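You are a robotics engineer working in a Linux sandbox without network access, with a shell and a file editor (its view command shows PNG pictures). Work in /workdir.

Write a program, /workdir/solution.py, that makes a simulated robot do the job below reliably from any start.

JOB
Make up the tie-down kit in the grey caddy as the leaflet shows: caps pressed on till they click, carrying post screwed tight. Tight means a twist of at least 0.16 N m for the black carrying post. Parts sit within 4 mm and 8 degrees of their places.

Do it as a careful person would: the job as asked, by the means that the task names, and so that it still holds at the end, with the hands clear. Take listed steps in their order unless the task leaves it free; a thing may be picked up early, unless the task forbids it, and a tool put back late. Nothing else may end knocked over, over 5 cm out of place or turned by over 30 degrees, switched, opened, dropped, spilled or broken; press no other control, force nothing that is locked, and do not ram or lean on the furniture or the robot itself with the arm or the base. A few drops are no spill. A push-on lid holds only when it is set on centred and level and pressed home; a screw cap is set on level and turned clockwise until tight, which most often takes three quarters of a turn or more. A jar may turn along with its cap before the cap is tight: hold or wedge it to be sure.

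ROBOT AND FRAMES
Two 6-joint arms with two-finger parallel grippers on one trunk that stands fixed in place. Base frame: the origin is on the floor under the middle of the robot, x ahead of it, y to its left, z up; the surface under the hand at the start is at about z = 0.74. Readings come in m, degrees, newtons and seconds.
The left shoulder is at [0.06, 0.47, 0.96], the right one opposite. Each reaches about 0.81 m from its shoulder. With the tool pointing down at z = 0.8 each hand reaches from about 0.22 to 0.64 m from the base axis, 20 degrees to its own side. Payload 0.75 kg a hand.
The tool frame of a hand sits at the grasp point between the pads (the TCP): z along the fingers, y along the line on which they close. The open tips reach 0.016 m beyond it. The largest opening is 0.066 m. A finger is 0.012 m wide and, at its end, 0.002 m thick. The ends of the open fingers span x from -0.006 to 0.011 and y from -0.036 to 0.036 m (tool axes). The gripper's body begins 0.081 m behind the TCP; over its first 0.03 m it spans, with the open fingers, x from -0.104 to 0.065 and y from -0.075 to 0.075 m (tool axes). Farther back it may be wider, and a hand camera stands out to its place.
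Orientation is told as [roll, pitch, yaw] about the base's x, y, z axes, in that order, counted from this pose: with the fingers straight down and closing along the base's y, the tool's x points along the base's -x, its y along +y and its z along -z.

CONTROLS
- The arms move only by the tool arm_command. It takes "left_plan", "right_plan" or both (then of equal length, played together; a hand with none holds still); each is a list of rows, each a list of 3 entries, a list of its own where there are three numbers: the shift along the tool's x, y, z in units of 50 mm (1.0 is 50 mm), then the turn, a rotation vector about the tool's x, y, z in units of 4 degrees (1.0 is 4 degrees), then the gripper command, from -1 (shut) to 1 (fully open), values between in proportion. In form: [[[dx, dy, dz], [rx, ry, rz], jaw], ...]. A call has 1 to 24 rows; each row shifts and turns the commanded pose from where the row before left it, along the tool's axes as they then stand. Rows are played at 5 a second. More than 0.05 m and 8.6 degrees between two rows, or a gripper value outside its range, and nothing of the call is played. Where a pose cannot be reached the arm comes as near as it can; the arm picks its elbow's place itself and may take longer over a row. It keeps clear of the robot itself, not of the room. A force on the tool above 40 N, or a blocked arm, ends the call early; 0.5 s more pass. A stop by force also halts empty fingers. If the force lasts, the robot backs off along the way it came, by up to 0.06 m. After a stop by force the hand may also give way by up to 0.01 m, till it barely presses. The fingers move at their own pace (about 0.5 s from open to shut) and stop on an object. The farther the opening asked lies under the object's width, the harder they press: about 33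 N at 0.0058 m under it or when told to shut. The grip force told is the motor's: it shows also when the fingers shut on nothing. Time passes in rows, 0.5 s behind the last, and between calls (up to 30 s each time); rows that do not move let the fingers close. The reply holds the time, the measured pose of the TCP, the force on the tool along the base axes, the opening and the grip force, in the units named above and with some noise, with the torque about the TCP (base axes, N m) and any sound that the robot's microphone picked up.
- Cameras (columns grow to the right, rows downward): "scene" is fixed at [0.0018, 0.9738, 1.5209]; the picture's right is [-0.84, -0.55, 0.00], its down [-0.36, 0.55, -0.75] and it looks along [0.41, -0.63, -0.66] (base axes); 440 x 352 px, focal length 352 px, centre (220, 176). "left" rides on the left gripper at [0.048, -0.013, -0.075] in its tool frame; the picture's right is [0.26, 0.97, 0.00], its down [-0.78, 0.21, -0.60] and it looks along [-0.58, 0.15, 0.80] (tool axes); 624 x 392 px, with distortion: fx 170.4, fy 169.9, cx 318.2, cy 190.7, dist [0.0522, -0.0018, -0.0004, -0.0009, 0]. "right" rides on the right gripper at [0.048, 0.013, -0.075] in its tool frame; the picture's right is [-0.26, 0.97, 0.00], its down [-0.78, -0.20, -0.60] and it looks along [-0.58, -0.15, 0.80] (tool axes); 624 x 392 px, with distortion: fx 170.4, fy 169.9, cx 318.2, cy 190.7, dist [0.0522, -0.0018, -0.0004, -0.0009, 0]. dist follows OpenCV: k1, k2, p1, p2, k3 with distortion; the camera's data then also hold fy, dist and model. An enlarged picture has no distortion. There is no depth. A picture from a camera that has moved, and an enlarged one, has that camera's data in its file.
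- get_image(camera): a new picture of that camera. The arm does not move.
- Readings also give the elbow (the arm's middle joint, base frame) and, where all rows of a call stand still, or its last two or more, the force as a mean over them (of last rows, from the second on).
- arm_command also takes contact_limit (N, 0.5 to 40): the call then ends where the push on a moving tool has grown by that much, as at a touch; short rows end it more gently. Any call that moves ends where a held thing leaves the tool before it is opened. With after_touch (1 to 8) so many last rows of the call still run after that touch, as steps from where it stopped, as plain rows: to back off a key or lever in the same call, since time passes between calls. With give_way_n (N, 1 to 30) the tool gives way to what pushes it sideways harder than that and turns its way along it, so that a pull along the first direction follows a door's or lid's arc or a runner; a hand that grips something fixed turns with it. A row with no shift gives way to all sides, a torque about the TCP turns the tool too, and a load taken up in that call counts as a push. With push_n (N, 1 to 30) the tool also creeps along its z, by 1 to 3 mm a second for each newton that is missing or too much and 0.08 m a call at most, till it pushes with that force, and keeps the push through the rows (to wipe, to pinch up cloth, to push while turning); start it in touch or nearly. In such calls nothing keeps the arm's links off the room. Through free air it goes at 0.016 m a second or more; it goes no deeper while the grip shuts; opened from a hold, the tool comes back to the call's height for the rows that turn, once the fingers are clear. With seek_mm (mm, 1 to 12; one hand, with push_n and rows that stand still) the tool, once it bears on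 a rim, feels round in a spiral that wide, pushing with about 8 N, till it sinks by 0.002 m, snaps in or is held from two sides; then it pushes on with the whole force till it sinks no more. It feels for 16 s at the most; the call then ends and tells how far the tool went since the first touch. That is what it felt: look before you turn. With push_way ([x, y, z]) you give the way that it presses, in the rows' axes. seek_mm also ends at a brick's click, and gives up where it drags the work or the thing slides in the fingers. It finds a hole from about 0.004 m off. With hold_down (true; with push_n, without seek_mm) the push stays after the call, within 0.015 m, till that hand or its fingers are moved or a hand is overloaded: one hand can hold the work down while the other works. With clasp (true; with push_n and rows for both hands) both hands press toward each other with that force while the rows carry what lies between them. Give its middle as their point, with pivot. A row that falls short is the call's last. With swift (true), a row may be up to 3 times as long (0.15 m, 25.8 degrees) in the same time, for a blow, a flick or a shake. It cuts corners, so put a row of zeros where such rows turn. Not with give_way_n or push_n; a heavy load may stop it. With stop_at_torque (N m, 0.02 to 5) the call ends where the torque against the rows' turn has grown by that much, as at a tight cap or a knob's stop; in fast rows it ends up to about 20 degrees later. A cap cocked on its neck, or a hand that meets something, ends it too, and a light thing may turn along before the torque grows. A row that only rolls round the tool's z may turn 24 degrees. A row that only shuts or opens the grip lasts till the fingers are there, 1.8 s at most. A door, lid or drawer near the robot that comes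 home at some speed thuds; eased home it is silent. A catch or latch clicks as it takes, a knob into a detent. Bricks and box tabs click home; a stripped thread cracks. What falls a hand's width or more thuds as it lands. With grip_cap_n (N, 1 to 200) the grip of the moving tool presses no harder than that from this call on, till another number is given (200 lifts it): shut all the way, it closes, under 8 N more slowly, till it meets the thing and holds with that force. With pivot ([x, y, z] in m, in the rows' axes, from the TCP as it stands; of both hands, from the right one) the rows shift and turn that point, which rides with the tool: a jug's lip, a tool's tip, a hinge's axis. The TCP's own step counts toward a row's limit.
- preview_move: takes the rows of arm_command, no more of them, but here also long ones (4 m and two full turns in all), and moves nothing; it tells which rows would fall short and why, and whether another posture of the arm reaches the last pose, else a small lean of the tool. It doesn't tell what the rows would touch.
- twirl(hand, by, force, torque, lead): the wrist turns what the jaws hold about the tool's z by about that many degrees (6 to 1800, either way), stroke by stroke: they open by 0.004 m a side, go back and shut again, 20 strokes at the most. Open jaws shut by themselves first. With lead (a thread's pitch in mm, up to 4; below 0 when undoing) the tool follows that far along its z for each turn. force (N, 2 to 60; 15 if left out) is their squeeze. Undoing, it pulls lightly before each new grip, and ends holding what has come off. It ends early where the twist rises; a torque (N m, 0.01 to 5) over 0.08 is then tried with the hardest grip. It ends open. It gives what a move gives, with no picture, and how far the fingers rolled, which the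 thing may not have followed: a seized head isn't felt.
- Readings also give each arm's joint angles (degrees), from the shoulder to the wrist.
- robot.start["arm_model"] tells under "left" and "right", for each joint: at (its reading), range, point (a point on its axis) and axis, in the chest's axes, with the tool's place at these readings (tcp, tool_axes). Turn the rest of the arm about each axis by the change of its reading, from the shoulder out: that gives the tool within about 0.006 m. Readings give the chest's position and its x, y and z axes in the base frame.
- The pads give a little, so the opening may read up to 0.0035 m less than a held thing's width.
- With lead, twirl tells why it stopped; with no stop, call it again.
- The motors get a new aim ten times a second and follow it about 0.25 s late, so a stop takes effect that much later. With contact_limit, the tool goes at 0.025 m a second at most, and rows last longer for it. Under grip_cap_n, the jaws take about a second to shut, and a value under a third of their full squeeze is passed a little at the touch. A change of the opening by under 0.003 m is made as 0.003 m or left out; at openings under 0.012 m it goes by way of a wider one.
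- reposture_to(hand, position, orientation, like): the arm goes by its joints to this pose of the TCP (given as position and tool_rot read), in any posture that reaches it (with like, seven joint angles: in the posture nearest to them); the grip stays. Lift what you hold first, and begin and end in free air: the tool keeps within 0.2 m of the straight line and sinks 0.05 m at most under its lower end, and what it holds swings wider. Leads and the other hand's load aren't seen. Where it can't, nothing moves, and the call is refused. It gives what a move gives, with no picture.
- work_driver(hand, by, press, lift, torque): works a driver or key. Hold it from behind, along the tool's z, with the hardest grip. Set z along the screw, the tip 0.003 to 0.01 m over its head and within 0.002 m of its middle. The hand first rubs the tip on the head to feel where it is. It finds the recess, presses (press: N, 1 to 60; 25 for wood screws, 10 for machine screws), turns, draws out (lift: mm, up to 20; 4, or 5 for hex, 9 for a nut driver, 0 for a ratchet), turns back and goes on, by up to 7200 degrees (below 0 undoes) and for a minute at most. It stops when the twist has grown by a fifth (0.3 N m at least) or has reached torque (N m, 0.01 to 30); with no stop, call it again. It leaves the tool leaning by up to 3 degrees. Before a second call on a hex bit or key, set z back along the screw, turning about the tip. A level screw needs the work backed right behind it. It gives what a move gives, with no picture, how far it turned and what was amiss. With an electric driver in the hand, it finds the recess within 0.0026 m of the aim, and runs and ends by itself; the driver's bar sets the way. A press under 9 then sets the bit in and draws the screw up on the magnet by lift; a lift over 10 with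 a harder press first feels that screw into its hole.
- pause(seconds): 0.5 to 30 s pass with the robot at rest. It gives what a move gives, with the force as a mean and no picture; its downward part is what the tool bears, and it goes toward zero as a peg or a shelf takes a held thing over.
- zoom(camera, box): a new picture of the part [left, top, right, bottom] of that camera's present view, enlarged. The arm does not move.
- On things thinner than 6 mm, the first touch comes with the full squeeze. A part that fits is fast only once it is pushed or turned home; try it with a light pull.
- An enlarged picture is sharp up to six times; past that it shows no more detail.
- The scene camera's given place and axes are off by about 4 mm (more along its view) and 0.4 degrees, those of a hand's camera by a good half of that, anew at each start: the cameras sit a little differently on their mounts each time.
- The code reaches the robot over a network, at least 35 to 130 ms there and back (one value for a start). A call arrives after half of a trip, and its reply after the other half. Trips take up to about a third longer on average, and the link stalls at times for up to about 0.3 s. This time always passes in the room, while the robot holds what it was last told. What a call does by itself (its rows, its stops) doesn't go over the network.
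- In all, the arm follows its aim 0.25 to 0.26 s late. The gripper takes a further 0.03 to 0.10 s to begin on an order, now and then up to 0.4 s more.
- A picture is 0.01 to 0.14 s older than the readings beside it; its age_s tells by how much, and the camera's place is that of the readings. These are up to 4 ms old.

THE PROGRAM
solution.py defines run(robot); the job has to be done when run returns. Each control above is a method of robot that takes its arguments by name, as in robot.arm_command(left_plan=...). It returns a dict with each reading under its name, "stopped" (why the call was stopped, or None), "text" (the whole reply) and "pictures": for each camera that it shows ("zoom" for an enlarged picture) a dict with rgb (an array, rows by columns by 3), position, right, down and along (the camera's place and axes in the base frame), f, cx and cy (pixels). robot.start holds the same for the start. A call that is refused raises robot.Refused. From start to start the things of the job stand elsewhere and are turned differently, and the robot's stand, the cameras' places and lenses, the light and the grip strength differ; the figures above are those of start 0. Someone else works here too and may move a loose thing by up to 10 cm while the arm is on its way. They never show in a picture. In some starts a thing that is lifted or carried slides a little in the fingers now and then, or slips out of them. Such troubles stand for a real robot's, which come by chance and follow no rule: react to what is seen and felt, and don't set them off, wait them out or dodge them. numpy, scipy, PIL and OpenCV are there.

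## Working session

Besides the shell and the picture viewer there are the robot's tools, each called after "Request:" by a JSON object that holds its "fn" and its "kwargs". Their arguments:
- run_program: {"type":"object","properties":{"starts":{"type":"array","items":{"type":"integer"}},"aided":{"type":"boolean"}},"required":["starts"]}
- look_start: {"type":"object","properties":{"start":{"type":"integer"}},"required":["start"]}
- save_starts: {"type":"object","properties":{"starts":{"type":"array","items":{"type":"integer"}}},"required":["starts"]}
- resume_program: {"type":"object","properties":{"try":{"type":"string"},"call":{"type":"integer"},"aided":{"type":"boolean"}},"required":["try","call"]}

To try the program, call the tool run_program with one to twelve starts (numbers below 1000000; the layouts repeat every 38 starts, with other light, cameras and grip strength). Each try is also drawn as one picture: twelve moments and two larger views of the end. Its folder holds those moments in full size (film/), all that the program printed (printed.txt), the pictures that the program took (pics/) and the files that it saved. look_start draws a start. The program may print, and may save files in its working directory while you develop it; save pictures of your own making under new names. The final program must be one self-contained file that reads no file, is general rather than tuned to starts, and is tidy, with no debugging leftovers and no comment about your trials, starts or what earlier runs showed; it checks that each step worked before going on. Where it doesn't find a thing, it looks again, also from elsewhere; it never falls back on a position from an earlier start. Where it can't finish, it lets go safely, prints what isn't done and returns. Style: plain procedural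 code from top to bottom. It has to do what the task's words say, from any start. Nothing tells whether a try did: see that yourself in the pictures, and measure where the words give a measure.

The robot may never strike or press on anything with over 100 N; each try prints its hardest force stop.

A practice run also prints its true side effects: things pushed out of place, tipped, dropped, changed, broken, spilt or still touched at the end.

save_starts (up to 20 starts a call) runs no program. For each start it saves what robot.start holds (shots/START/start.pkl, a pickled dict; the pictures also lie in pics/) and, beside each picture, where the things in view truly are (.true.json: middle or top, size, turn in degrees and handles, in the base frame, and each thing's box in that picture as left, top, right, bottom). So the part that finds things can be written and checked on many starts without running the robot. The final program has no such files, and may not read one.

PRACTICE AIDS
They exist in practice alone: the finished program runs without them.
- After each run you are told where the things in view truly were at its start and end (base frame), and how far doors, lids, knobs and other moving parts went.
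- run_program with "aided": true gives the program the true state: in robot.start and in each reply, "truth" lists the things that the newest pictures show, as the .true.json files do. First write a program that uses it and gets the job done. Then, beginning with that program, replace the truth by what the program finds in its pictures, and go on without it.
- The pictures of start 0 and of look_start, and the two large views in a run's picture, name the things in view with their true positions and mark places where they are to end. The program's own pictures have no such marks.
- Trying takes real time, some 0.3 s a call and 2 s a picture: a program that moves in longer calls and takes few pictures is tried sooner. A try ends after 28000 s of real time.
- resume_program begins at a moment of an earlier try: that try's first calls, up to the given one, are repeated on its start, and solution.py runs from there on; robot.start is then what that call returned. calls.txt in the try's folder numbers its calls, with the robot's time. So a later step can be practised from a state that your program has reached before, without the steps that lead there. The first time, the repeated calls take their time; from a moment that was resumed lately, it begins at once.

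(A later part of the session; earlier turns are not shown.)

```bash
cd /workdir && ls && wc -l src/*.py x/*.py && cat src/10_geom.py src/20_models.py
```

```text
G.json
an_err.py
an_err2.py
ba.pkl
ba2.py
ba_caddy.py
ba_parts.py
build.py
dev.py
dump.py
e7
e8
e9
err.pkl
exlib.py
kin.py
lay.py
lay2.py
mont.py
pics
runs
shots
solution.py
src
start0
tile.py
v
vis0.py
x
   85 src/10_geom.py
   97 src/20_models.py
  155 src/30_vision.py
  139 src/40_arm.py
  315 src/50_see.py
  151 src/60_plan.py
  258 src/70_do.py
   69 src/90_run.py
   45 x/lag.py
   52 x/log.py
    3 x/t1.py
 1369 total
"""Make up the tie-down kit in the grey caddy, in the order of the leaflet.

Lengths are metres and angles radians; a pose is a 4 x 4 matrix. The hand
cameras are matched against edge models of the caddy and of the parts. That
corrects the arms' readings, and it shows where a held part is over its seat.
"""
import cv2
import numpy as np
from scipy.spatial.transform import Rotation

MM = 0.001
DEG = np.pi / 180
TABLE = 0.74
HANDS = ("left", "right")
SIDE = {"left": 1, "right": -1}
inv = np.linalg.inv
norm = np.linalg.norm


# ---------------------------------------------------------------- poses

def shift(x, y, z):
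    T = np.eye(4)
    T[:3, 3] = x, y, z
    return T


def spin(axis, angle):
    """A turn about the x (0), y (1) or z (2) axis; an array of angles gives an array of poses."""
    T = np.tile(np.eye(4), np.shape(angle) + (1, 1))
    i, j = (axis + 1) % 3, (axis + 2) % 3
    T[..., i, i] = T[..., j, j] = np.cos(angle)
    T[..., j, i] = np.sin(angle)
    T[..., i, j] = -np.sin(angle)
    return T


def flat(x, y, z, yaw):
    return shift(x, y, z) @ spin(2, yaw)


def raised(T, height):
    return shift(0, 0, height) @ T


def nudge(d):
    """The pose of a shift and a rotation vector."""
    T = shift(*d[:3])
    T[:3, :3] = cv2.Rodrigues(np.array(d[3:], float))[0]
    return T


def offset(A, B):
    """The shift and the rotation vector that lead from pose A to pose B, in A's axes."""
    D = inv(A) @ B
    return np.r_[D[:3, 3], Rotation.from_matrix(D[:3, :3]).as_rotvec()]


def adjoint(T):
    """Carries a small motion given in the frame T over into the frame that T is given in."""
    A = np.zeros((6, 6))
    A[:3, :3] = A[3:, 3:] = T[:3, :3]
    A[:3, 3:] = np.cross(T[:3, 3], T[:3, :3].T).T
    return A


def apply(T, points):
    return points @ T[:3, :3].T + T[:3, 3]


def apart(A, B):
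    return norm(A[:2, 3] - B[:2, 3])


def wrap(angle):
    return (angle + np.pi) % (2 * np.pi) - np.pi


def spread(mm, degrees):
    """Six standard deviations, of a shift and of a turn."""
    return np.r_[np.ones(3) * mm * MM, np.ones(3) * degrees * DEG]


DOWN = spin(1, np.pi)

# ---------------------------------------------------------------- shapes (drawn in mm)

def ring(x, y, z, r, n=32, phase=0.0):
    a = np.arange(n) * 2 * np.pi / n + phase
    return np.stack([x + r * np.cos(a), y + r * np.sin(a), np.full(n, z)], 1) * MM


def rect(x, y, z, half_x, half_y):
    return np.array([[x + i * half_x, y + j * half_y, z] for i, j in ((-1, -1), (1, -1), (1, 1), (-1, 1))]) * MM


def prism(top, foot=0.0):
    return np.vstack([top, top * [1, 1, 0] + [0, 0, foot * MM]])


def lathe(profile, n=40, phase=0.0):
    return np.vstack([ring(0, 0, z, r, n, phase) for z, r in profile])


def marks(loops, step):
    """Points and directions along closed loops; the model's own tone lies to the left of them."""
    points, ways = [], []
    for loop in loops:
        for a, b in zip(loop, np.roll(loop, -1, 0)):
            n = max(1, round(norm(b - a) / (step * MM)))
            points += [a + (b - a) * (i + 0.5) / n for i in range(n)]
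            ways += [(b - a) / norm(b - a)] * n
    return np.array(points), np.array(ways)


def hook_solids():
    """A wire that runs round the small eye, along the bar and round the big loop."""
    eye = np.linspace(343 * DEG, np.pi / 2 - BAR_ANGLE, 14)
    loop = np.linspace(-np.pi / 2 - BAR_ANGLE, 117 * DEG, 16)
    around = np.arange(12) * np.pi / 6
    cuts = []
    for x, r, angles, sign in ((-34, 10, eye, 1), (25.5, 18, loop, -1)):
        for a in angles:
            reach = r + sign * 3.9 * np.cos(around)
            cuts.append(np.stack([x + reach * np.cos(a), reach * np.sin(a), 4 + 3.9 * np.sin(around)], 1) * MM)
    return [np.vstack(pair) for pair in zip(cuts, cuts[1:])]


def finger_solids(gap):
    """Both fingers in the tool frame: first the two tips, then their roots."""
    cuts = [(15.5, -1, 9, 0, 1.2), (-27, -15.8, 17.8, 4, 19.4), (-42, -22, 27, 5, 27), (-68, -17, 24, 5, 27)]
    return [np.array([(x, side * (gap / MM / 2 + y), z) for z, x0, x1, y0, y1 in piece
                      for x in (x0, x1) for y in (y0, y1)]) * MM
            for piece in (cuts[:2], cuts[1:]) for side in (-1, 1)]


BAR_ANGLE = np.arcsin(28 / 59.5)
FLOOR = 6
CORNERS = ((1, 1), (-1, 1), (-1, -1), (1, -1))
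RIBS = (-78, -26, 26, 78)
POST_LENGTH = 102
CADDY_TOPS = ([rect(136 * i, 76 * j, 20.5, 12.6, 12.6) for i, j in CORNERS]
              + [rect(x, -47, 20, 10.6, 1.2) for x in RIBS]
              + [ring(x, 0, 67.2, 3.7, 12) for x in (-95, 95)]
              + [ring(x - 33.9, 62, 26, 4.6, 12) for x in (-54, 54)]
              + [ring(x + 25.5, 62, 25.4, 12.4, 24) for x in (-54, 54)]
              + [ring(0, 0, 10, 17.8), ring(0, 0, 22.4, 3, 8)])
CADDY_WALLS = [rect(158 * i, 0, 23.4, 2, 100) for i in (-1, 1)] + [rect(0, 98 * j, 23.4, 160, 2) for j in (-1, 1)]
COIL = [lathe([(0, 26.6), (0.5, 27), (24.3, 27), (24.8, 26.6)])]
SOLIDS = {
    "caddy": [prism(top) for top in CADDY_TOPS + CADDY_WALLS + [rect(0, 0, FLOOR, 160, 100)]],
    "buckle": [prism(rect(0, 0, 14, 17, 23))],
    "hook": hook_solids(),
    "blue": COIL,
    "yellow": COIL,
    "cap": [lathe([(0, 15), (14.5, 15)])],
    "guard": [prism(rect(0, 19, 45, 21, 2)), prism(rect(19, 0, 45, 2, 21))],
    "post": [lathe([(0, 17.6), (5.2, 17.6)]), lathe([(5, 8.2), (75, 8)], 20), lathe([(75, 8), (81.5, 12.3)], 20),
             lathe([(81, 15), (83, 19.8), (98, 19.8), (POST_LENGTH, 15.8)], 8, np.pi / 8)],
}
MARKS = {
    "caddy": marks(CADDY_TOPS + [rect(0, 0, 23.4, 160.2, 100.2), rect(0, 0, 23.4, 155.9, 95.9)[::-1]], 3.5),
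    "buckle": marks([rect(x, 0, 13.7, 1.7, 22.8) for x in (-15.1, 15.1)] + [rect(0, 20.4, 6.5, 12, 2.1)], 1.5),
}

# How each kind may lie on the table (the first is the way it goes in), and the turns that leave it the same.
LYING_POST = shift(-POST_LENGTH / 2 * MM, 0, 18 * MM) @ spin(1, np.pi / 2)
RESTS = {kind: [np.eye(4)] for kind in SOLIDS}
RESTS["post"].append(LYING_POST)
ROUND = ("blue", "yellow", "cap")
PLAIN = ("buckle", "guard", "post")
KINDS = ("buckle", "hook", "blue", "yellow", "cap", "guard", "post")

# The leaflet's steps: each part and its place in the caddy's frame.
SEATS = ([("buckle", flat(x * MM, -62 * MM, FLOOR * MM, 0)) for x in RIBS]
         + [("hook", flat(x * MM, 62 * MM, (FLOOR + z) * MM, 0)) for z in (0, 8) for x in (-54, 54)]
         + [(kind, flat(x * MM, 0, (FLOOR + z) * MM, 0))
            for kind, z in (("blue", 0), ("yellow", 25), ("cap", 50)) for x in (-95, 95)]
         + [("guard", flat(133.5 * i * MM, 73.5 * j * MM, FLOOR * MM, n * np.pi / 2))
            for n, (i, j) in enumerate(CORNERS)]
         + [("post", flat(0, 0, 10 * MM, 0))])
```

```bash
cd /workdir && cat src/30_vision.py src/40_arm.py
```

```text
# ---------------------------------------------------------------- fitting a shape to a picture

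def pixels(pic, X):
    """Where points given in the camera's frame show in the picture."""
    return X[..., :2] / np.maximum(X[..., 2:], 0.002) * pic["f"] + [pic["cx"] - 0.5, pic["cy"] - 0.5]


def sample(image, u):
    """The image's values at an array of places."""
    places = u.reshape(-1, u.shape[-2], 2).astype(np.float32)
    values = cv2.remap(image, places[..., 0], places[..., 1], cv2.INTER_LINEAR, borderMode=cv2.BORDER_REPLICATE)
    return values.reshape(u.shape[:-1] + image.shape[2:])


def tone(kind, rgb):
    """A number for each colour that is higher on a thing of this kind than around it, by about 1."""
    r, g, b = np.moveaxis(np.log(rgb + 12), -1, 0)
    if kind in ("caddy", "buckle"):
        return (r + g + b) * 2.0
    if kind in ("hook", "cap"):
        return (r - g) * 2.5
    if kind == "blue":
        return (b - r) * 3.0
    if kind == "yellow":
        return (r - b) * 2.0
    return -g * 2.5


def paint(pic, mask, solids, T):
    """Adds the shadow that solids at the pose T (camera frame) throw in the picture to a mask."""
    for solid in solids:
        X = apply(T, solid)
        if X[:, 2].max() > 0.01:
            hull = cv2.convexHull(np.clip(pixels(pic, X), -8000, 8000).astype(np.float32))
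            cv2.fillConvexPoly(mask, np.round(hull * 8).astype(np.int32), 1, shift=3)
    return mask


def grown(mask, by):
    return cv2.dilate(mask, cv2.getStructuringElement(cv2.MORPH_ELLIPSE, (2 * by + 1, 2 * by + 1)))


def outline(pic, solids, T, step):
    """Points on the outline of the solids as the camera sees them, and their outward normals."""
    points, normals, hulls = [], [], []
    for solid in solids:
        X = apply(T, solid)
        u = pixels(pic, X)
        a = cv2.convexHull(u.astype(np.float32), returnPoints=False)[:, 0]
        b = np.roll(a, -1)
        length = norm(u[b] - u[a], axis=1) + 1e-9
        n = (u[b] - u[a])[:, ::-1] * [1, -1] / length[:, None]
        hulls.append((n, (n * u[a]).sum(1)))
        run = np.r_[0, np.cumsum(length)]
        at = np.arange(step / 2, min(run[-1], 4000), step)
        e = np.searchsorted(run, at) - 1
        t = (at - run[e]) / length[e]
        t = t * X[a[e], 2] / (t * X[a[e], 2] + (1 - t) * X[b[e], 2])
        points.append(solid[a[e]] + (solid[b[e]] - solid[a[e]]) * t[:, None])
        normals.append(n[e])
    points, normals = np.vstack(points), np.vstack(normals)
    beside = pixels(pic, apply(T, points)) + 1.5 * normals
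    free = np.all([(beside @ n.T - c).max(1) > 0 for n, c in hulls], 0)
    return points[free], normals[free]


def edges(pic, shape, T, cover):
    """The edge points of a shape that are in plain view: model points, pixels and normals."""
    if isinstance(shape, tuple):
        points, ways = shape
        u = pixels(pic, apply(T, points))
        n = (pixels(pic, apply(T, points + ways * 1e-4)) - u)[:, ::-1] * [-1, 1]
        n /= norm(n, axis=1)[:, None] + 1e-12
    else:
        points, n = outline(pic, shape, T, 3.0)
        u = pixels(pic, apply(T, points))
    rows, columns = cover.shape
    ok = (u > 3).all(1) & (u < [columns - 4, rows - 4]).all(1) & (apply(T, points)[:, 2] > 0.02)
    ok[ok] = cover[tuple(np.round(u[ok, ::-1]).astype(int).T)] == 0
    return points[ok], u[ok], n[ok]


def edge_peaks(pic, kind, u, n, reach):
    """Along each normal, the offsets that were tried and how much each looks like this kind's edge."""
    s = np.arange(-reach - 2, reach + 2.01, 0.5)
    colour = sample(pic["smooth"], u[:, None] + n[:, None] * s[:, None])
    slope = norm(colour[:, 2:] - colour[:, :-2], axis=2)
    before, here, after = slope[:, 2:-4], slope[:, 3:-3], slope[:, 4:-2]
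    level = tone(kind, colour)
    contrast = np.clip(level[:, 1:-7] - level[:, 7:-1], 0, 1)
    peak = (here >= before) & (here > after) & (contrast > 0.2)
    between = 0.25 * (after - before) / np.maximum(2 * here - before - after, 1e-6)
    return s[4:-4] + np.clip(between, -0.25, 0.25), contrast * peak * np.minimum(here / 12, 1)


def fit(pic, kind, T, cover, sigma, reaches=(6, 4, 2.5, 2), frame=np.eye(4), shape=None):
    """Refines a pose (camera frame) on the picture's edges.

    sigma says how far the pose may stray, along and about the axes of frame (model frame).
    Returns the pose, the share of the visible edge that was found, and the information matrix.
    """
    shape = shape or MARKS.get(kind) or SOLIDS[kind]
    start, bias = T, 0.0
    prior = np.zeros((7, 7))
    prior[:6, :6] = adjoint(inv(frame)) / sigma[:, None]
    prior[6, 6] = 1 / 0.3
    for reach in reaches:
        points, u, n = edges(pic, shape, T, cover)
        if len(points) < 15:
            return T, 0.0, np.zeros((6, 6))
        s, strength = edge_peaks(pic, kind, u, n, reach)
        pull = 0.3 * min(1, np.sqrt(150 / len(points))) * 2 / max(reach, 2) / 0.3
        for width in reach * np.array([0.7, 0.5, 0.35, 0.3]):
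            X = apply(T, points)
            miss = s - ((pixels(pic, X) - u) * n).sum(1)[:, None] - bias
            share = strength * np.exp(-0.5 * (miss / width) ** 2)
            weight = share.sum(1) / (share.sum(1) + 0.25) * strength.max(1)
            error = (share * miss).sum(1) / (share.sum(1) + 1e-9)
            g = np.c_[n, -(n * X[:, :2]).sum(1) / X[:, 2]] * (pic["f"] / X[:, 2:]) @ T[:3, :3]
            J = np.c_[g, np.cross(points, g), np.ones(len(g))]
            info = J.T @ (J * (weight * pull ** 2)[:, None])
            strayed = np.r_[offset(start, T), bias]
            d = np.linalg.solve(info + prior.T @ prior, J.T @ (error * weight) * pull ** 2 - prior.T @ prior @ strayed)
            T, bias = T @ nudge(d[:6]), bias + d[6]
    found = np.minimum(1, 2 * (strength * (np.abs(miss) < 1)).max(1)).mean()
    return T, found, info[:6, :6]


def scan(pic, kind, poses, cover, reach, shape=None):
    """Slides each pose's edges over the picture; returns the best pose, turned about the camera to its place."""
    shape = shape or MARKS.get(kind) or SOLIDS[kind]
    level = cv2.GaussianBlur(tone(kind, pic["smooth"]), (0, 0), 1.5)
    slopes = np.dstack(np.gradient(level)[::-1]) * (cover == 0)[..., None]
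    slopes = cv2.copyMakeBorder(slopes.astype(np.float32), 1, 1, 1, 1, cv2.BORDER_CONSTANT)
    steps = np.arange(-reach, reach + 0.1, 1.5)
    moves = np.stack(np.meshgrid(steps, steps), -1).reshape(-1, 2)
    best, best_score = poses[0], -np.inf
    for T in poses:
        points, u, n = edges(pic, shape, T, cover)
        if len(u) < 15:
            continue
        u, n = u[::len(u) // 200 + 1], n[::len(u) // 200 + 1]
        scores = np.clip(-(sample(slopes, u + 1 + moves[:, None]) * n).sum(2), -0.1, 0.15).sum(1) / (len(u) + 10)
        if scores.max() > best_score:
            best_score = scores.max()
            here, there = rays(pic, u.mean(0)), rays(pic, u.mean(0) + moves[scores.argmax()])
            best = nudge(np.r_[0, 0, 0, np.cross(here, there) / norm(here) / norm(there)]) @ T
    return best


def rays(pic, u):
    """The lines of sight through pixels, in the camera's frame."""
    xy = (u + 0.5 - [pic["cx"], pic["cy"]]) / pic["f"]
    return np.concatenate([xy, np.ones(xy.shape[:-1] + (1,))], -1)


# ---------------------------------------------------------------- the arms

UPPER_ARM, FOREARM, HAND = np.hypot(0.3, 0.05955), 0.3, 0.1997
CRANK = np.arctan2(0.05955, 0.3)
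LIMITS = np.array([[-150, 150], [-60, 68], [26, 168], [-80, 80], [10, 123], [-172, 172]]) * DEG
OPEN = 0.066

cell = {}
arms = {hand: {} for hand in HANDS}


class Trouble(Exception):
    """A step has failed; it may be tried again."""


def shoulder(hand):
    return np.array([0.06, 0.47 * SIDE[hand], 0.96])


def forward(hand, q):
    """The tool's pose, as the motors read it, for joint angles."""
    q = np.moveaxis(q, -1, 0)
    return (shift(*shoulder(hand)) @ spin(2, q[0]) @ spin(1, q[1] + CRANK) @ shift(0, 0, UPPER_ARM)
            @ spin(1, q[2] - CRANK) @ shift(0, 0, FOREARM) @ spin(2, q[3]) @ spin(1, q[4]) @ spin(2, q[5])
            @ shift(0, 0, HAND))


def backward(hand, T):
    """The joint angles for one or many poses; out of reach, the elbow comes out straight."""
    x, y, z = np.moveaxis(T[..., :3, 3] - HAND * T[..., :3, 2] - shoulder(hand), -1, 0)
    waist, far, slope = np.arctan2(y, x), np.sqrt(x * x + y * y + z * z), np.arctan2(np.hypot(x, y), z)
    upper = slope - np.arccos(np.clip((UPPER_ARM ** 2 + far ** 2 - FOREARM ** 2) / (2 * UPPER_ARM * far), -1, 1))
    fore = slope + np.arccos(np.clip((FOREARM ** 2 + far ** 2 - UPPER_ARM ** 2) / (2 * FOREARM * far), -1, 1))
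    M = spin(1, -fore) @ spin(2, -waist) @ T
    return np.stack([waist, upper - CRANK, fore - upper + CRANK, np.arctan2(M[..., 1, 2], M[..., 0, 2]),
                     np.arccos(np.clip(M[..., 2, 2], -1, 1)), np.arctan2(M[..., 2, 1], -M[..., 2, 0])], -1)


def true_tool(hand, q, errors=None):
    """Where the tool truly is. An arm's errors are a shift of its base, six joint offsets and a tool offset."""
    e = arms[hand]["errors"] if errors is None else errors
    return shift(*e[:3]) @ forward(hand, q + e[3:9]) @ nudge(e[9:])


def joints_for(hand, T):
    e = arms[hand]["errors"]
    return backward(hand, shift(*-e[:3]) @ T @ inv(nudge(e[9:]))) - e[3:9]


def tool(hand):
    return true_tool(hand, arms[hand]["q"])


def leeway(q):
    """The angle by which the joints keep within their limits."""
    return np.minimum(q - LIMITS[:, 0], LIMITS[:, 1] - q).min(-1)


def take_readings(reply):
    for hand in HANDS:
        if hand + "_position" in reply:
            T = shift(*reply[hand + "_position"])
            T[:3, :3] = Rotation.from_euler("xyz", reply[hand + "_tool_rot"], degrees=True).as_matrix()
            arms[hand].update(q=backward(hand, T @ DOWN), gap=reply[hand + "_finger_gap"])
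    return reply


def usual_lag(q):
    """Reading minus command for joints that come to rest after a move backward (row 0) and forward (row 1)."""
    elbow = UPPER_ARM * np.sin(q[1] + CRANK)
    wrist = FOREARM * np.sin(q[1] + q[2])
    middle = np.array([0, 0.6, 0, -0.55, 0.15, 0.2])
    half = np.array([0.2, 1.2, 0.45, 0.05, 0.3, 0.25])
    return np.array([middle + half, middle - half]) * DEG


def follow(hand, path, gap=None, **options):
    """Leads the joints through a list of angles, with each command ahead by what friction and weight take off it."""
    arm = arms[hand]
    arm["asked"] = arm["asked"] if gap is None else gap
    jaw = float(np.clip(2 * arm["asked"] / OPEN - 1, -1, 1))
    start = reached = arm["q"]
    rows, ways = [], np.zeros(6, int)
    for q in path:
        moving = np.abs(q - reached) > 0.04 * DEG
        ways = np.where(moving, q > reached, ways)
        reached = np.where(moving, q, reached)
        aim = np.where(moving, q - (usual_lag(q) + arm["lag"])[ways, range(6)], arm["aim"])
        whole = offset(forward(hand, arm["aim"]), forward(hand, aim))
        pieces = int(max(norm(whole[:3]) / 0.048, norm(whole[3:]) / (8.3 * DEG))) + 1
        poses = forward(hand, np.linspace(arm["aim"], aim, pieces + 1))
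        for step in map(offset, poses, poses[1:]):
            rows.append([list(step[:3] / 0.05), list(step[3:] / (4 * DEG)), jaw])
        arm["aim"] = aim
    for first in range(0, len(rows), 24):
        reply = take_readings(cell["robot"].arm_command(**{hand + "_plan": rows[first:first + 24]}, **options))
        if reply["stopped"]:
            arm["aim"] = arm["q"]
            raise Trouble(f"the {hand} arm was stopped: {reply['stopped']}")
    surprise = arm["q"] - arm["aim"] - (usual_lag(arm["q"]) + arm["lag"])[ways, range(6)]
    driven = (reached != start) & (np.abs(surprise) < 1.5 * DEG)
    arm["lag"][ways, range(6)] += 0.6 * surprise * driven
    return reply


def eased(length):
    """Fractions of a way that takes this many rows at full speed, with a soft start and a soft end."""
    n = int(length * 1.3) + 2
    speed = np.minimum(1, np.minimum(np.arange(n) + 1, (n - np.arange(n) - 0.6) * 0.7) / 2)
    return np.cumsum(speed) / speed.sum()


def line(hand, A, B, step=0.03):
    """Joint angles along the straight way between two poses of the tool."""
    d = offset(A, B)
    fractions = eased(max(norm(d[:3]) / step, norm(d[3:]) / (7 * DEG)))
    return list(joints_for(hand, np.array([A @ nudge(d * t) for t in fractions])))


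def sweep(hand, a, b):
    """Joint angles along the even way between two postures."""
    far = norm(forward(hand, a)[:3, 3] - forward(hand, b)[:3, 3])
    return [a + (b - a) * t for t in eased(max(far / 0.035, np.abs(b - a).max() / (7.5 * DEG)))]


def move(hand, goal, gap=None, tries=1, within=0.8 * MM, step=0.03):
    """Moves the tool straight to a pose, and again while the readings show it off by more than within."""
    for _ in range(tries):
        reply = follow(hand, line(hand, tool(hand), goal, step), gap)
        miss = tool(hand)[:3, 3] - goal[:3, 3]
        if norm(miss[:2]) < within and abs(miss[2]) < 2 * within:
            break
    return reply


def stay(hand, rows=1, gap=None):
    """Lets the arm come to rest, or the fingers move."""
    return follow(hand, [arms[hand]["q"]] * rows, gap)
```

```bash
cd /workdir && cat src/50_see.py
```

```text
# ---------------------------------------------------------------- pictures, the caddy and the arms' errors

GRID = 0.004
ORIGIN = np.array([0.0, -0.8])
PLACES = np.stack(np.meshgrid(np.arange(250), np.arange(500), indexing="ij"), -1) * GRID + ORIGIN
ERROR_SPREAD = np.r_[np.array([2, 2, 3]) * MM, np.array([0.5, 1, 1, 2, 2, 4]) * DEG, spread(1.5, 0.8)]
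SLOTS = {"left": np.r_[0:15, 30:33], "right": np.r_[15:33]}

loose = []
seated = []


def given_pose(pic):
    T = shift(*pic["position"])
    T[:3, :3] = Rotation.from_matrix(np.stack([pic["right"], pic["down"], pic["along"]], 1)).as_matrix()
    return T


def look(hand, point=None, zoom=1.0):
    """A picture without distortion from a hand's camera, enlarged round a point of the room."""
    arm = arms[hand]
    half = np.array(arm["lens"]["rgb"].shape[1::-1]) / 2
    middle = half
    if point is not None:
        X = apply(inv(tool(hand) @ arm["mount"]), np.asarray(point))
        middle = pixels(arm["lens"], X * [1, 1, 1 / (1 + 0.05 * (X[0] ** 2 + X[1] ** 2) / X[2] ** 2)])
    middle = np.clip(middle, half / zoom, 2 * half - half / zoom)
    box = [int(round(v)) for v in np.r_[middle - half / zoom, middle + half / zoom]]
    pic = dict(cell["robot"].zoom(camera=hand, box=box)["pictures"]["zoom"], hand=hand, gap=arm["gap"])
    pic["q"] = arm["q"] = backward(hand, given_pose(pic) @ inv(arm["given mount"]))
    pic["smooth"] = cv2.GaussianBlur(pic["rgb"].astype(np.float32), (0, 0), 0.7)
    return pic


def camera(pic):
    return true_tool(pic["hand"], pic["q"]) @ arms[pic["hand"]]["mount"]


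def blank(pic):
    return np.zeros(pic["rgb"].shape[:2], np.uint8)


def hidden(pic, things=()):
    """What the hand's own fingers hide, and these things, each given as (kind, pose in the room)."""
    mask = paint(pic, blank(pic), finger_solids(pic["gap"]), inv(arms[pic["hand"]]["mount"]))
    view = inv(camera(pic))
    for kind, pose in things:
        paint(pic, mask, SOLIDS[kind], view @ pose)
    return grown(mask, 2 + int(pic["f"] / 130))


def in_caddy(caddy):
    return [(kind, caddy @ seat) for kind, seat in seated]


def colours(pic):
    """Masks of the mat and of what may be each kind of part, by their colours against the mat's."""
    if "colours" not in pic:
        r, g, b = np.moveaxis(np.log((pic["smooth"] + 8) / (arms[pic["hand"]]["mat"] + 8)), -1, 0)
        red, blue = r - g, b - g
        mat = (np.abs(red) < 0.1) & (np.abs(blue) < 0.1) & (g > -0.75)
        plain = ~mat & (np.abs(red - 0.15) < 0.25) & (np.abs(blue - 0.1) < 0.25)
        dark = plain & (g < -0.55)
        pic["colours"] = {"mat": mat, "buckle": plain, "guard": dark, "post": dark, "black": plain & (g < -1.15), "blue": blue > 0.42,
                          "hook": (red > 0.5) & (blue > -0.18), "cap": (red > 0.6) & (blue <= -0.18),
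                          "yellow": (red > 0.15) & (red <= 0.6) & (blue < -0.4)}
    return pic["colours"]


def mat_colour(pics):
    rgb = np.vstack([pic["smooth"][::3, ::3].reshape(-1, 3) for pic in pics])
    return np.median(rgb[(rgb[:, 1] > 1.1 * rgb[:, 0]) & (rgb[:, 1] > 1.03 * rgb[:, 2]) & (rgb[:, 1] > 50)], 0)


def lifted(pic, mask, points):
    """A picture's mask at points of the room; 0 outside the view."""
    X = apply(inv(camera(pic)), points)
    u = np.clip(pixels(pic, X), -10, 2000).astype(np.float32)
    return cv2.remap(mask.astype(np.float32), u[..., 0], u[..., 1], cv2.INTER_LINEAR) * (X[..., 2] > 0.01)


def on_table(pic, u, height=0.0):
    C = camera(pic)
    ray = rays(pic, np.asarray(u, float)) @ C[:3, :3].T
    return C[:3, 3] + ray * (TABLE + height - C[2, 3]) / np.minimum(ray[..., 2:], -0.01)


def mat_votes(pics):
    """For each place of the table's plane: how many pictures show it, and how many show bare mat there."""
    points = np.dstack([PLACES, np.full(PLACES.shape[:2], TABLE)])
    shown, bare = np.zeros((2,) + PLACES.shape[:2], np.float32)
    for pic in pics:
        clear = hidden(pic) == 0
        shown += lifted(pic, clear, points)
        bare += lifted(pic, clear & colours(pic)["mat"], points)
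    return shown, bare


def calibrate_fingers(pics):
    """Moves the camera's place on its hand to where the fingertips show in these pictures."""
    arm = arms[pics[0]["hand"]]
    moves = []
    for pic in pics:
        solids, T = finger_solids(pic["gap"]), inv(arm["given mount"])
        cover = grown(paint(pic, blank(pic), solids[2:], T), int(pic["f"] / 12))
        T, found, _ = fit(pic, "finger", T, cover, spread(2.5, 0.05), (12, 8, 5, 3, 2), shape=solids[:2])
        if found > 0.5:
            moves.append(inv(T)[:3, 3] - arm["given mount"][:3, 3])
    if moves:
        arm["mount"] = shift(*np.median(moves, 0)) @ arm["given mount"]


def caddy_pose():
    x, y, yaw = cell["state"][30:]
    return flat(x, y, TABLE, yaw)


def doubt_caddy(mm, degrees):
    cell["covariance"][30:, 30:] += np.diag([mm * MM, mm * MM, degrees * DEG]) ** 2


def expected_caddy(pic, x):
    """The caddy in the camera's frame for a guess of this arm's errors and of the caddy's place, and its slopes."""
    def pose(v):
        return inv(true_tool(pic["hand"], pic["q"], v[:15]) @ arms[pic["hand"]]["mount"]) @ flat(v[15], v[16], TABLE, v[17])
    T = pose(x)
    return T, np.array([offset(T, pose(x + step)) for step in np.eye(18) * 1e-5]).T / 1e-5


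def learn(pic, T, info):
    """A Kalman step on the arms' errors and the caddy's place. A sighting that doesn't agree is turned down."""
    slots, start, P = SLOTS[pic["hand"]], cell["state"], cell["covariance"]
    noise = adjoint(inv(T)) * spread(0.6, 0.2)
    noise = noise @ noise.T + 2 * inv(info + np.diag(spread(50, 10) ** -2))
    x = start
    for _ in range(3):
        expected, H = expected_caddy(pic, x[slots])
        miss = offset(expected, T) + H @ (x - start)[slots]
        S = H @ P[np.ix_(slots, slots)] @ H.T + noise
        gain = P[:, slots] @ H.T @ inv(S)
        x = start + gain @ miss
    if miss @ inv(S) @ miss > 40:
        return False
    cell["state"][:], cell["covariance"] = x, P - gain @ S @ gain.T
    return True


def sight_caddy(pic, pose, rough, things=()):
    """Fits the caddy near a pose of the room; returns it in the camera's frame, the share found and the information."""
    view = inv(camera(pic))
    cover = hidden(pic, in_caddy(pose) + list(things))
    about_lens = shift(*inv(view @ pose)[:3, 3])
    if not rough:
        sigma = np.r_[4 * MM, 4 * MM, 1.2 * MM, 0.35 * DEG, 0.35 * DEG, 1.5 * DEG]
        return fit(pic, "caddy", view @ pose, cover, sigma, (10, 6, 4, 2.5, 2), about_lens)
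    poses = [view @ pose @ spin(2, turn * DEG) for turn in range(-8, 9, 2)]
    T = scan(pic, "caddy", poses, cover, 0.035 * pic["f"] / norm((view @ pose)[:3, 3]))
    return fit(pic, "caddy", T, cover, spread(20, 4), (12, 8, 6, 4, 2.5, 2))


def locate_caddy(pics):
    """Searches wide pictures for a patch of the caddy's size with mat round it, and fits the caddy there."""
    shown, bare = mat_votes(pics)
    filled = (shown - 2 * bare) / (shown + 0.2)
    best = (-np.inf,)
    for yaw in np.arange(0, 180, 4) * DEG:
        spots = np.abs((np.indices((111, 111)).transpose(1, 2, 0) - 55) * GRID @ spin(2, yaw)[:2, :2])
        beyond = (spots - [0.162, 0.102]).max(2)
        inside, rim = (beyond < 0) & (beyond > -0.04), (beyond > 0.006) & (beyond < 0.03)
        scores = cv2.filter2D(filled, -1, (inside / inside.sum() - rim / rim.sum()).astype(np.float32),
                              borderType=cv2.BORDER_CONSTANT)
        best = max(best, (scores.max(), *PLACES.reshape(-1, 2)[scores.argmax()], yaw))
    _, x, y, yaw = best
    options = []
    for pose in (flat(x, y, TABLE, yaw), flat(x, y, TABLE, yaw + np.pi)):
        shares = [lifted(pic, hidden(pic) == 0, apply(pose, MARKS["caddy"][0])[None]).mean() for pic in pics]
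        sightings = [(pics[n], *sight_caddy(pics[n], pose, True)) for n in np.argsort(shares)[::-1][:2] if shares[n] > 0.35]
        options.append((sum(s[2] for s in sightings), pose, sightings))
    _, pose, sightings = max(options, key=lambda option: option[0])
    good = [s for s in sightings if s[2] > 0.45]
    if not good:
        return False
    cell["state"][30:] = x, y, np.arctan2(pose[1, 0], pose[0, 0])
    doubt_caddy(40, 10)
    return any([learn(pic, T, info) for pic, T, _, info in good])


# ---------------------------------------------------------------- loose parts

def recognise(pic, place, kinds):
    """Matches outlines against the colours near a place of the table; returns the best score, kind and pose."""
    C = camera(pic)
    ahead = (place - C[:3, 3]) / norm(place - C[:3, 3])
    V = C @ nudge(np.r_[0, 0, 0, Rotation.align_vectors([C[:3, :3].T @ ahead], [[0, 0, 1]])[0].as_rotvec()])
    wide = {"f": norm(place - C[:3, 3]) / (1.5 * MM), "cx": 65, "cy": 65}
    narrow = dict(wide, cx=45, cy=45)
    points = apply(V, rays(wide, np.indices((130, 130))[::-1].transpose(1, 2, 0)))
    best = (0.0, None, None)
    for kind in kinds:
        own = lifted(pic, colours(pic)[kind] & pic["clear"], points)
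        beside = own
        if kind in PLAIN:
            beside = lifted(pic, ~colours(pic)["mat"] & pic["clear"], points)
        if kind == "buckle":
            own = own - 0.4 * lifted(pic, colours(pic)["black"] & pic["clear"], points)
        for rest in RESTS[kind]:
            is_round = kind in ROUND + ("post",) and rest[2, 2] > 0.9
            for yaw in [0] if is_round else np.arange(0, 180 if kind == "buckle" else 360, 10) * DEG:
                pose = flat(place[0], place[1], TABLE, yaw) @ rest
                body = paint(narrow, np.zeros((90, 90), np.uint8), SOLIDS[kind], inv(V) @ pose)
                rim = grown(body, 4) - grown(body, 1)
                scores = (cv2.matchTemplate(own, body / np.float32(body.sum()), cv2.TM_CCORR)
                          - cv2.matchTemplate(beside, rim / np.float32(rim.sum()), cv2.TM_CCORR))
                if scores.max() > best[0]:
                    row, column = np.unravel_index(scores.argmax(), scores.shape)
                    ray = V[:3, :3] @ rays(narrow, np.array([column, row]) + 24.5)
                    there = C[:3, 3] + ray * (place[2] - C[2, 3]) / ray[2]
                    best = (scores.max(), kind, shift(*there - place) @ pose)
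    return best


def centre(kind, pose):
    points = np.vstack(SOLIDS[kind])
    return apply(pose, (points.min(0) + points.max(0)) / 2)


def parts_in(pic):
    """The loose parts that a picture shows on the table."""
    caddy = caddy_pose()
    pic["clear"] = hidden(pic, [("caddy", caddy)] + in_caddy(caddy)) == 0
    lens, found = camera(pic)[:3, 3], []
    for kinds in (["hook"], ["blue"], ["yellow"], ["cap"], PLAIN):
        for _ in range(2):
            rest = colours(pic)[kinds[0]] & pic["clear"]
            rest = rest & (hidden(pic, [(part["kind"], part["pose"]) for part in found]) == 0)
            rest = cv2.morphologyEx(rest.astype(np.uint8), cv2.MORPH_OPEN, np.ones((2, 2), np.uint8))
            before = len(found)
            for stats, middle in list(zip(*cv2.connectedComponentsWithStats(rest)[2:]))[1:]:
                place = on_table(pic, middle, 0.012)
                depth = (place - lens) @ camera(pic)[:3, 2]
                grain = depth / pic["f"] * np.sqrt(depth / norm(place - lens))
                if not (2e-4 < stats[4] * grain ** 2 < 8e-3 and grain < 0.003 and map_value("table", place)):
                    continue
                score, kind, pose = recognise(pic, place, kinds)
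                if score > 0.55 and all(norm(centre(kind, pose) - centre(p["kind"], p["pose"])) > 0.02 for p in found):
                    found.append({"kind": kind, "pose": pose, "score": score - 60 * grain})
            if len(found) == before:
                break
    return found


def forget(part):
    loose[:] = [other for other in loose if other is not part]


def note_parts(pic):
    """Adds what a picture shows to the list of loose parts, and strikes out those where it shows bare mat."""
    found = parts_in(pic)
    for part in list(loose):
        middle = centre(part["kind"], part["pose"])
        points = np.vstack([apply(part["pose"], solid).mean(0) for solid in SOLIDS[part["kind"]]] + [middle])
        points = points[:, None] + (np.indices((3, 3, 1)).reshape(3, -1).T - [1, 1, 0]) * 4 * MM
        if lifted(pic, colours(pic)["mat"] & pic["clear"], points).mean() > 0.95 and norm(middle - camera(pic)[:3, 3]) < 0.45:
            forget(part)
    for part in found:
        rivals = [other for other in loose
                  if norm(centre(other["kind"], other["pose"]) - centre(part["kind"], part["pose"])) < 0.033]
        if all(part["score"] > other["score"] for other in rivals):
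            for other in rivals:
                forget(other)
            loose.append(part)


def lever_first(pic, T):
    """Whether a buckle fitted at T lies the other way round: its slot's end differs in colour from the lever."""
    ends = []
    for y in (0, 15, -15):
        points = np.array([[(x, y + along, 12) for x in range(-8, 9, 2)] for along in range(-4, 5)]) * MM
        r, g, b = np.log(sample(pic["smooth"], pixels(pic, apply(T, points))).reshape(-1, 3).T + 8)
        ends.append(np.stack([3 * (r - g), 3 * (b - g), g], 1))
    lever = np.median(ends[0], 0)
    return norm(ends[1] - lever, axis=1).mean() < norm(ends[2] - lever, axis=1).mean()


def inspect(hand, part):
    """Measures a loose part's pose in a close picture; False if it isn't where it was."""
    kind, place = part["kind"], centre(part["kind"], part["pose"])
    pic = look(hand, place, 1.9)
    pic["clear"] = hidden(pic, [("caddy", caddy_pose())]) == 0
    score, seen, pose = recognise(pic, place, PLAIN if kind in PLAIN else [kind])
    if score < 0.5 or seen != kind:
        return False
    view, cover = inv(camera(pic)), hidden(pic)
    level = inv(pose) @ shift(*centre(kind, pose))
    sigma = np.r_[5 * MM, 5 * MM, 1.5 * MM, 0.5 * DEG, 0.5 * DEG, 8 * DEG]
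    T, found, _ = fit(pic, kind, view @ pose, cover, sigma, (10, 7, 4, 2.5, 2), level)
    if kind == "buckle" and lever_first(pic, T):
        T, found, _ = fit(pic, kind, T @ spin(2, np.pi), cover, sigma, (6, 4, 2.5, 2), level)
    part.update(pose=camera(pic) @ T, score=score)
    return found > 0.4


def map_value(name, points):
    index = np.clip(np.round((points[..., :2] - ORIGIN) / GRID).astype(int), 0, np.array(PLACES.shape[:2]) - 1)
    return cell[name][index[..., 0], index[..., 1]]


def map_table(pics):
    """The table is the hull of the bare mat; what stands on it, or beyond it, is in the hands' way."""
    bare = cv2.morphologyEx((mat_votes(pics)[1] > 0.8).astype(np.uint8), cv2.MORPH_OPEN, np.ones((3, 3), np.uint8))
    _, labels, stats, _ = cv2.connectedComponentsWithStats(bare)
    cell["bare"] = (stats[labels, 4] > 300) & (labels > 0)
    hull = cv2.convexHull(cv2.findNonZero(cell["bare"].astype(np.uint8)))
    cell["table"] = cv2.fillConvexPoly(np.zeros_like(bare), hull, 1)
```

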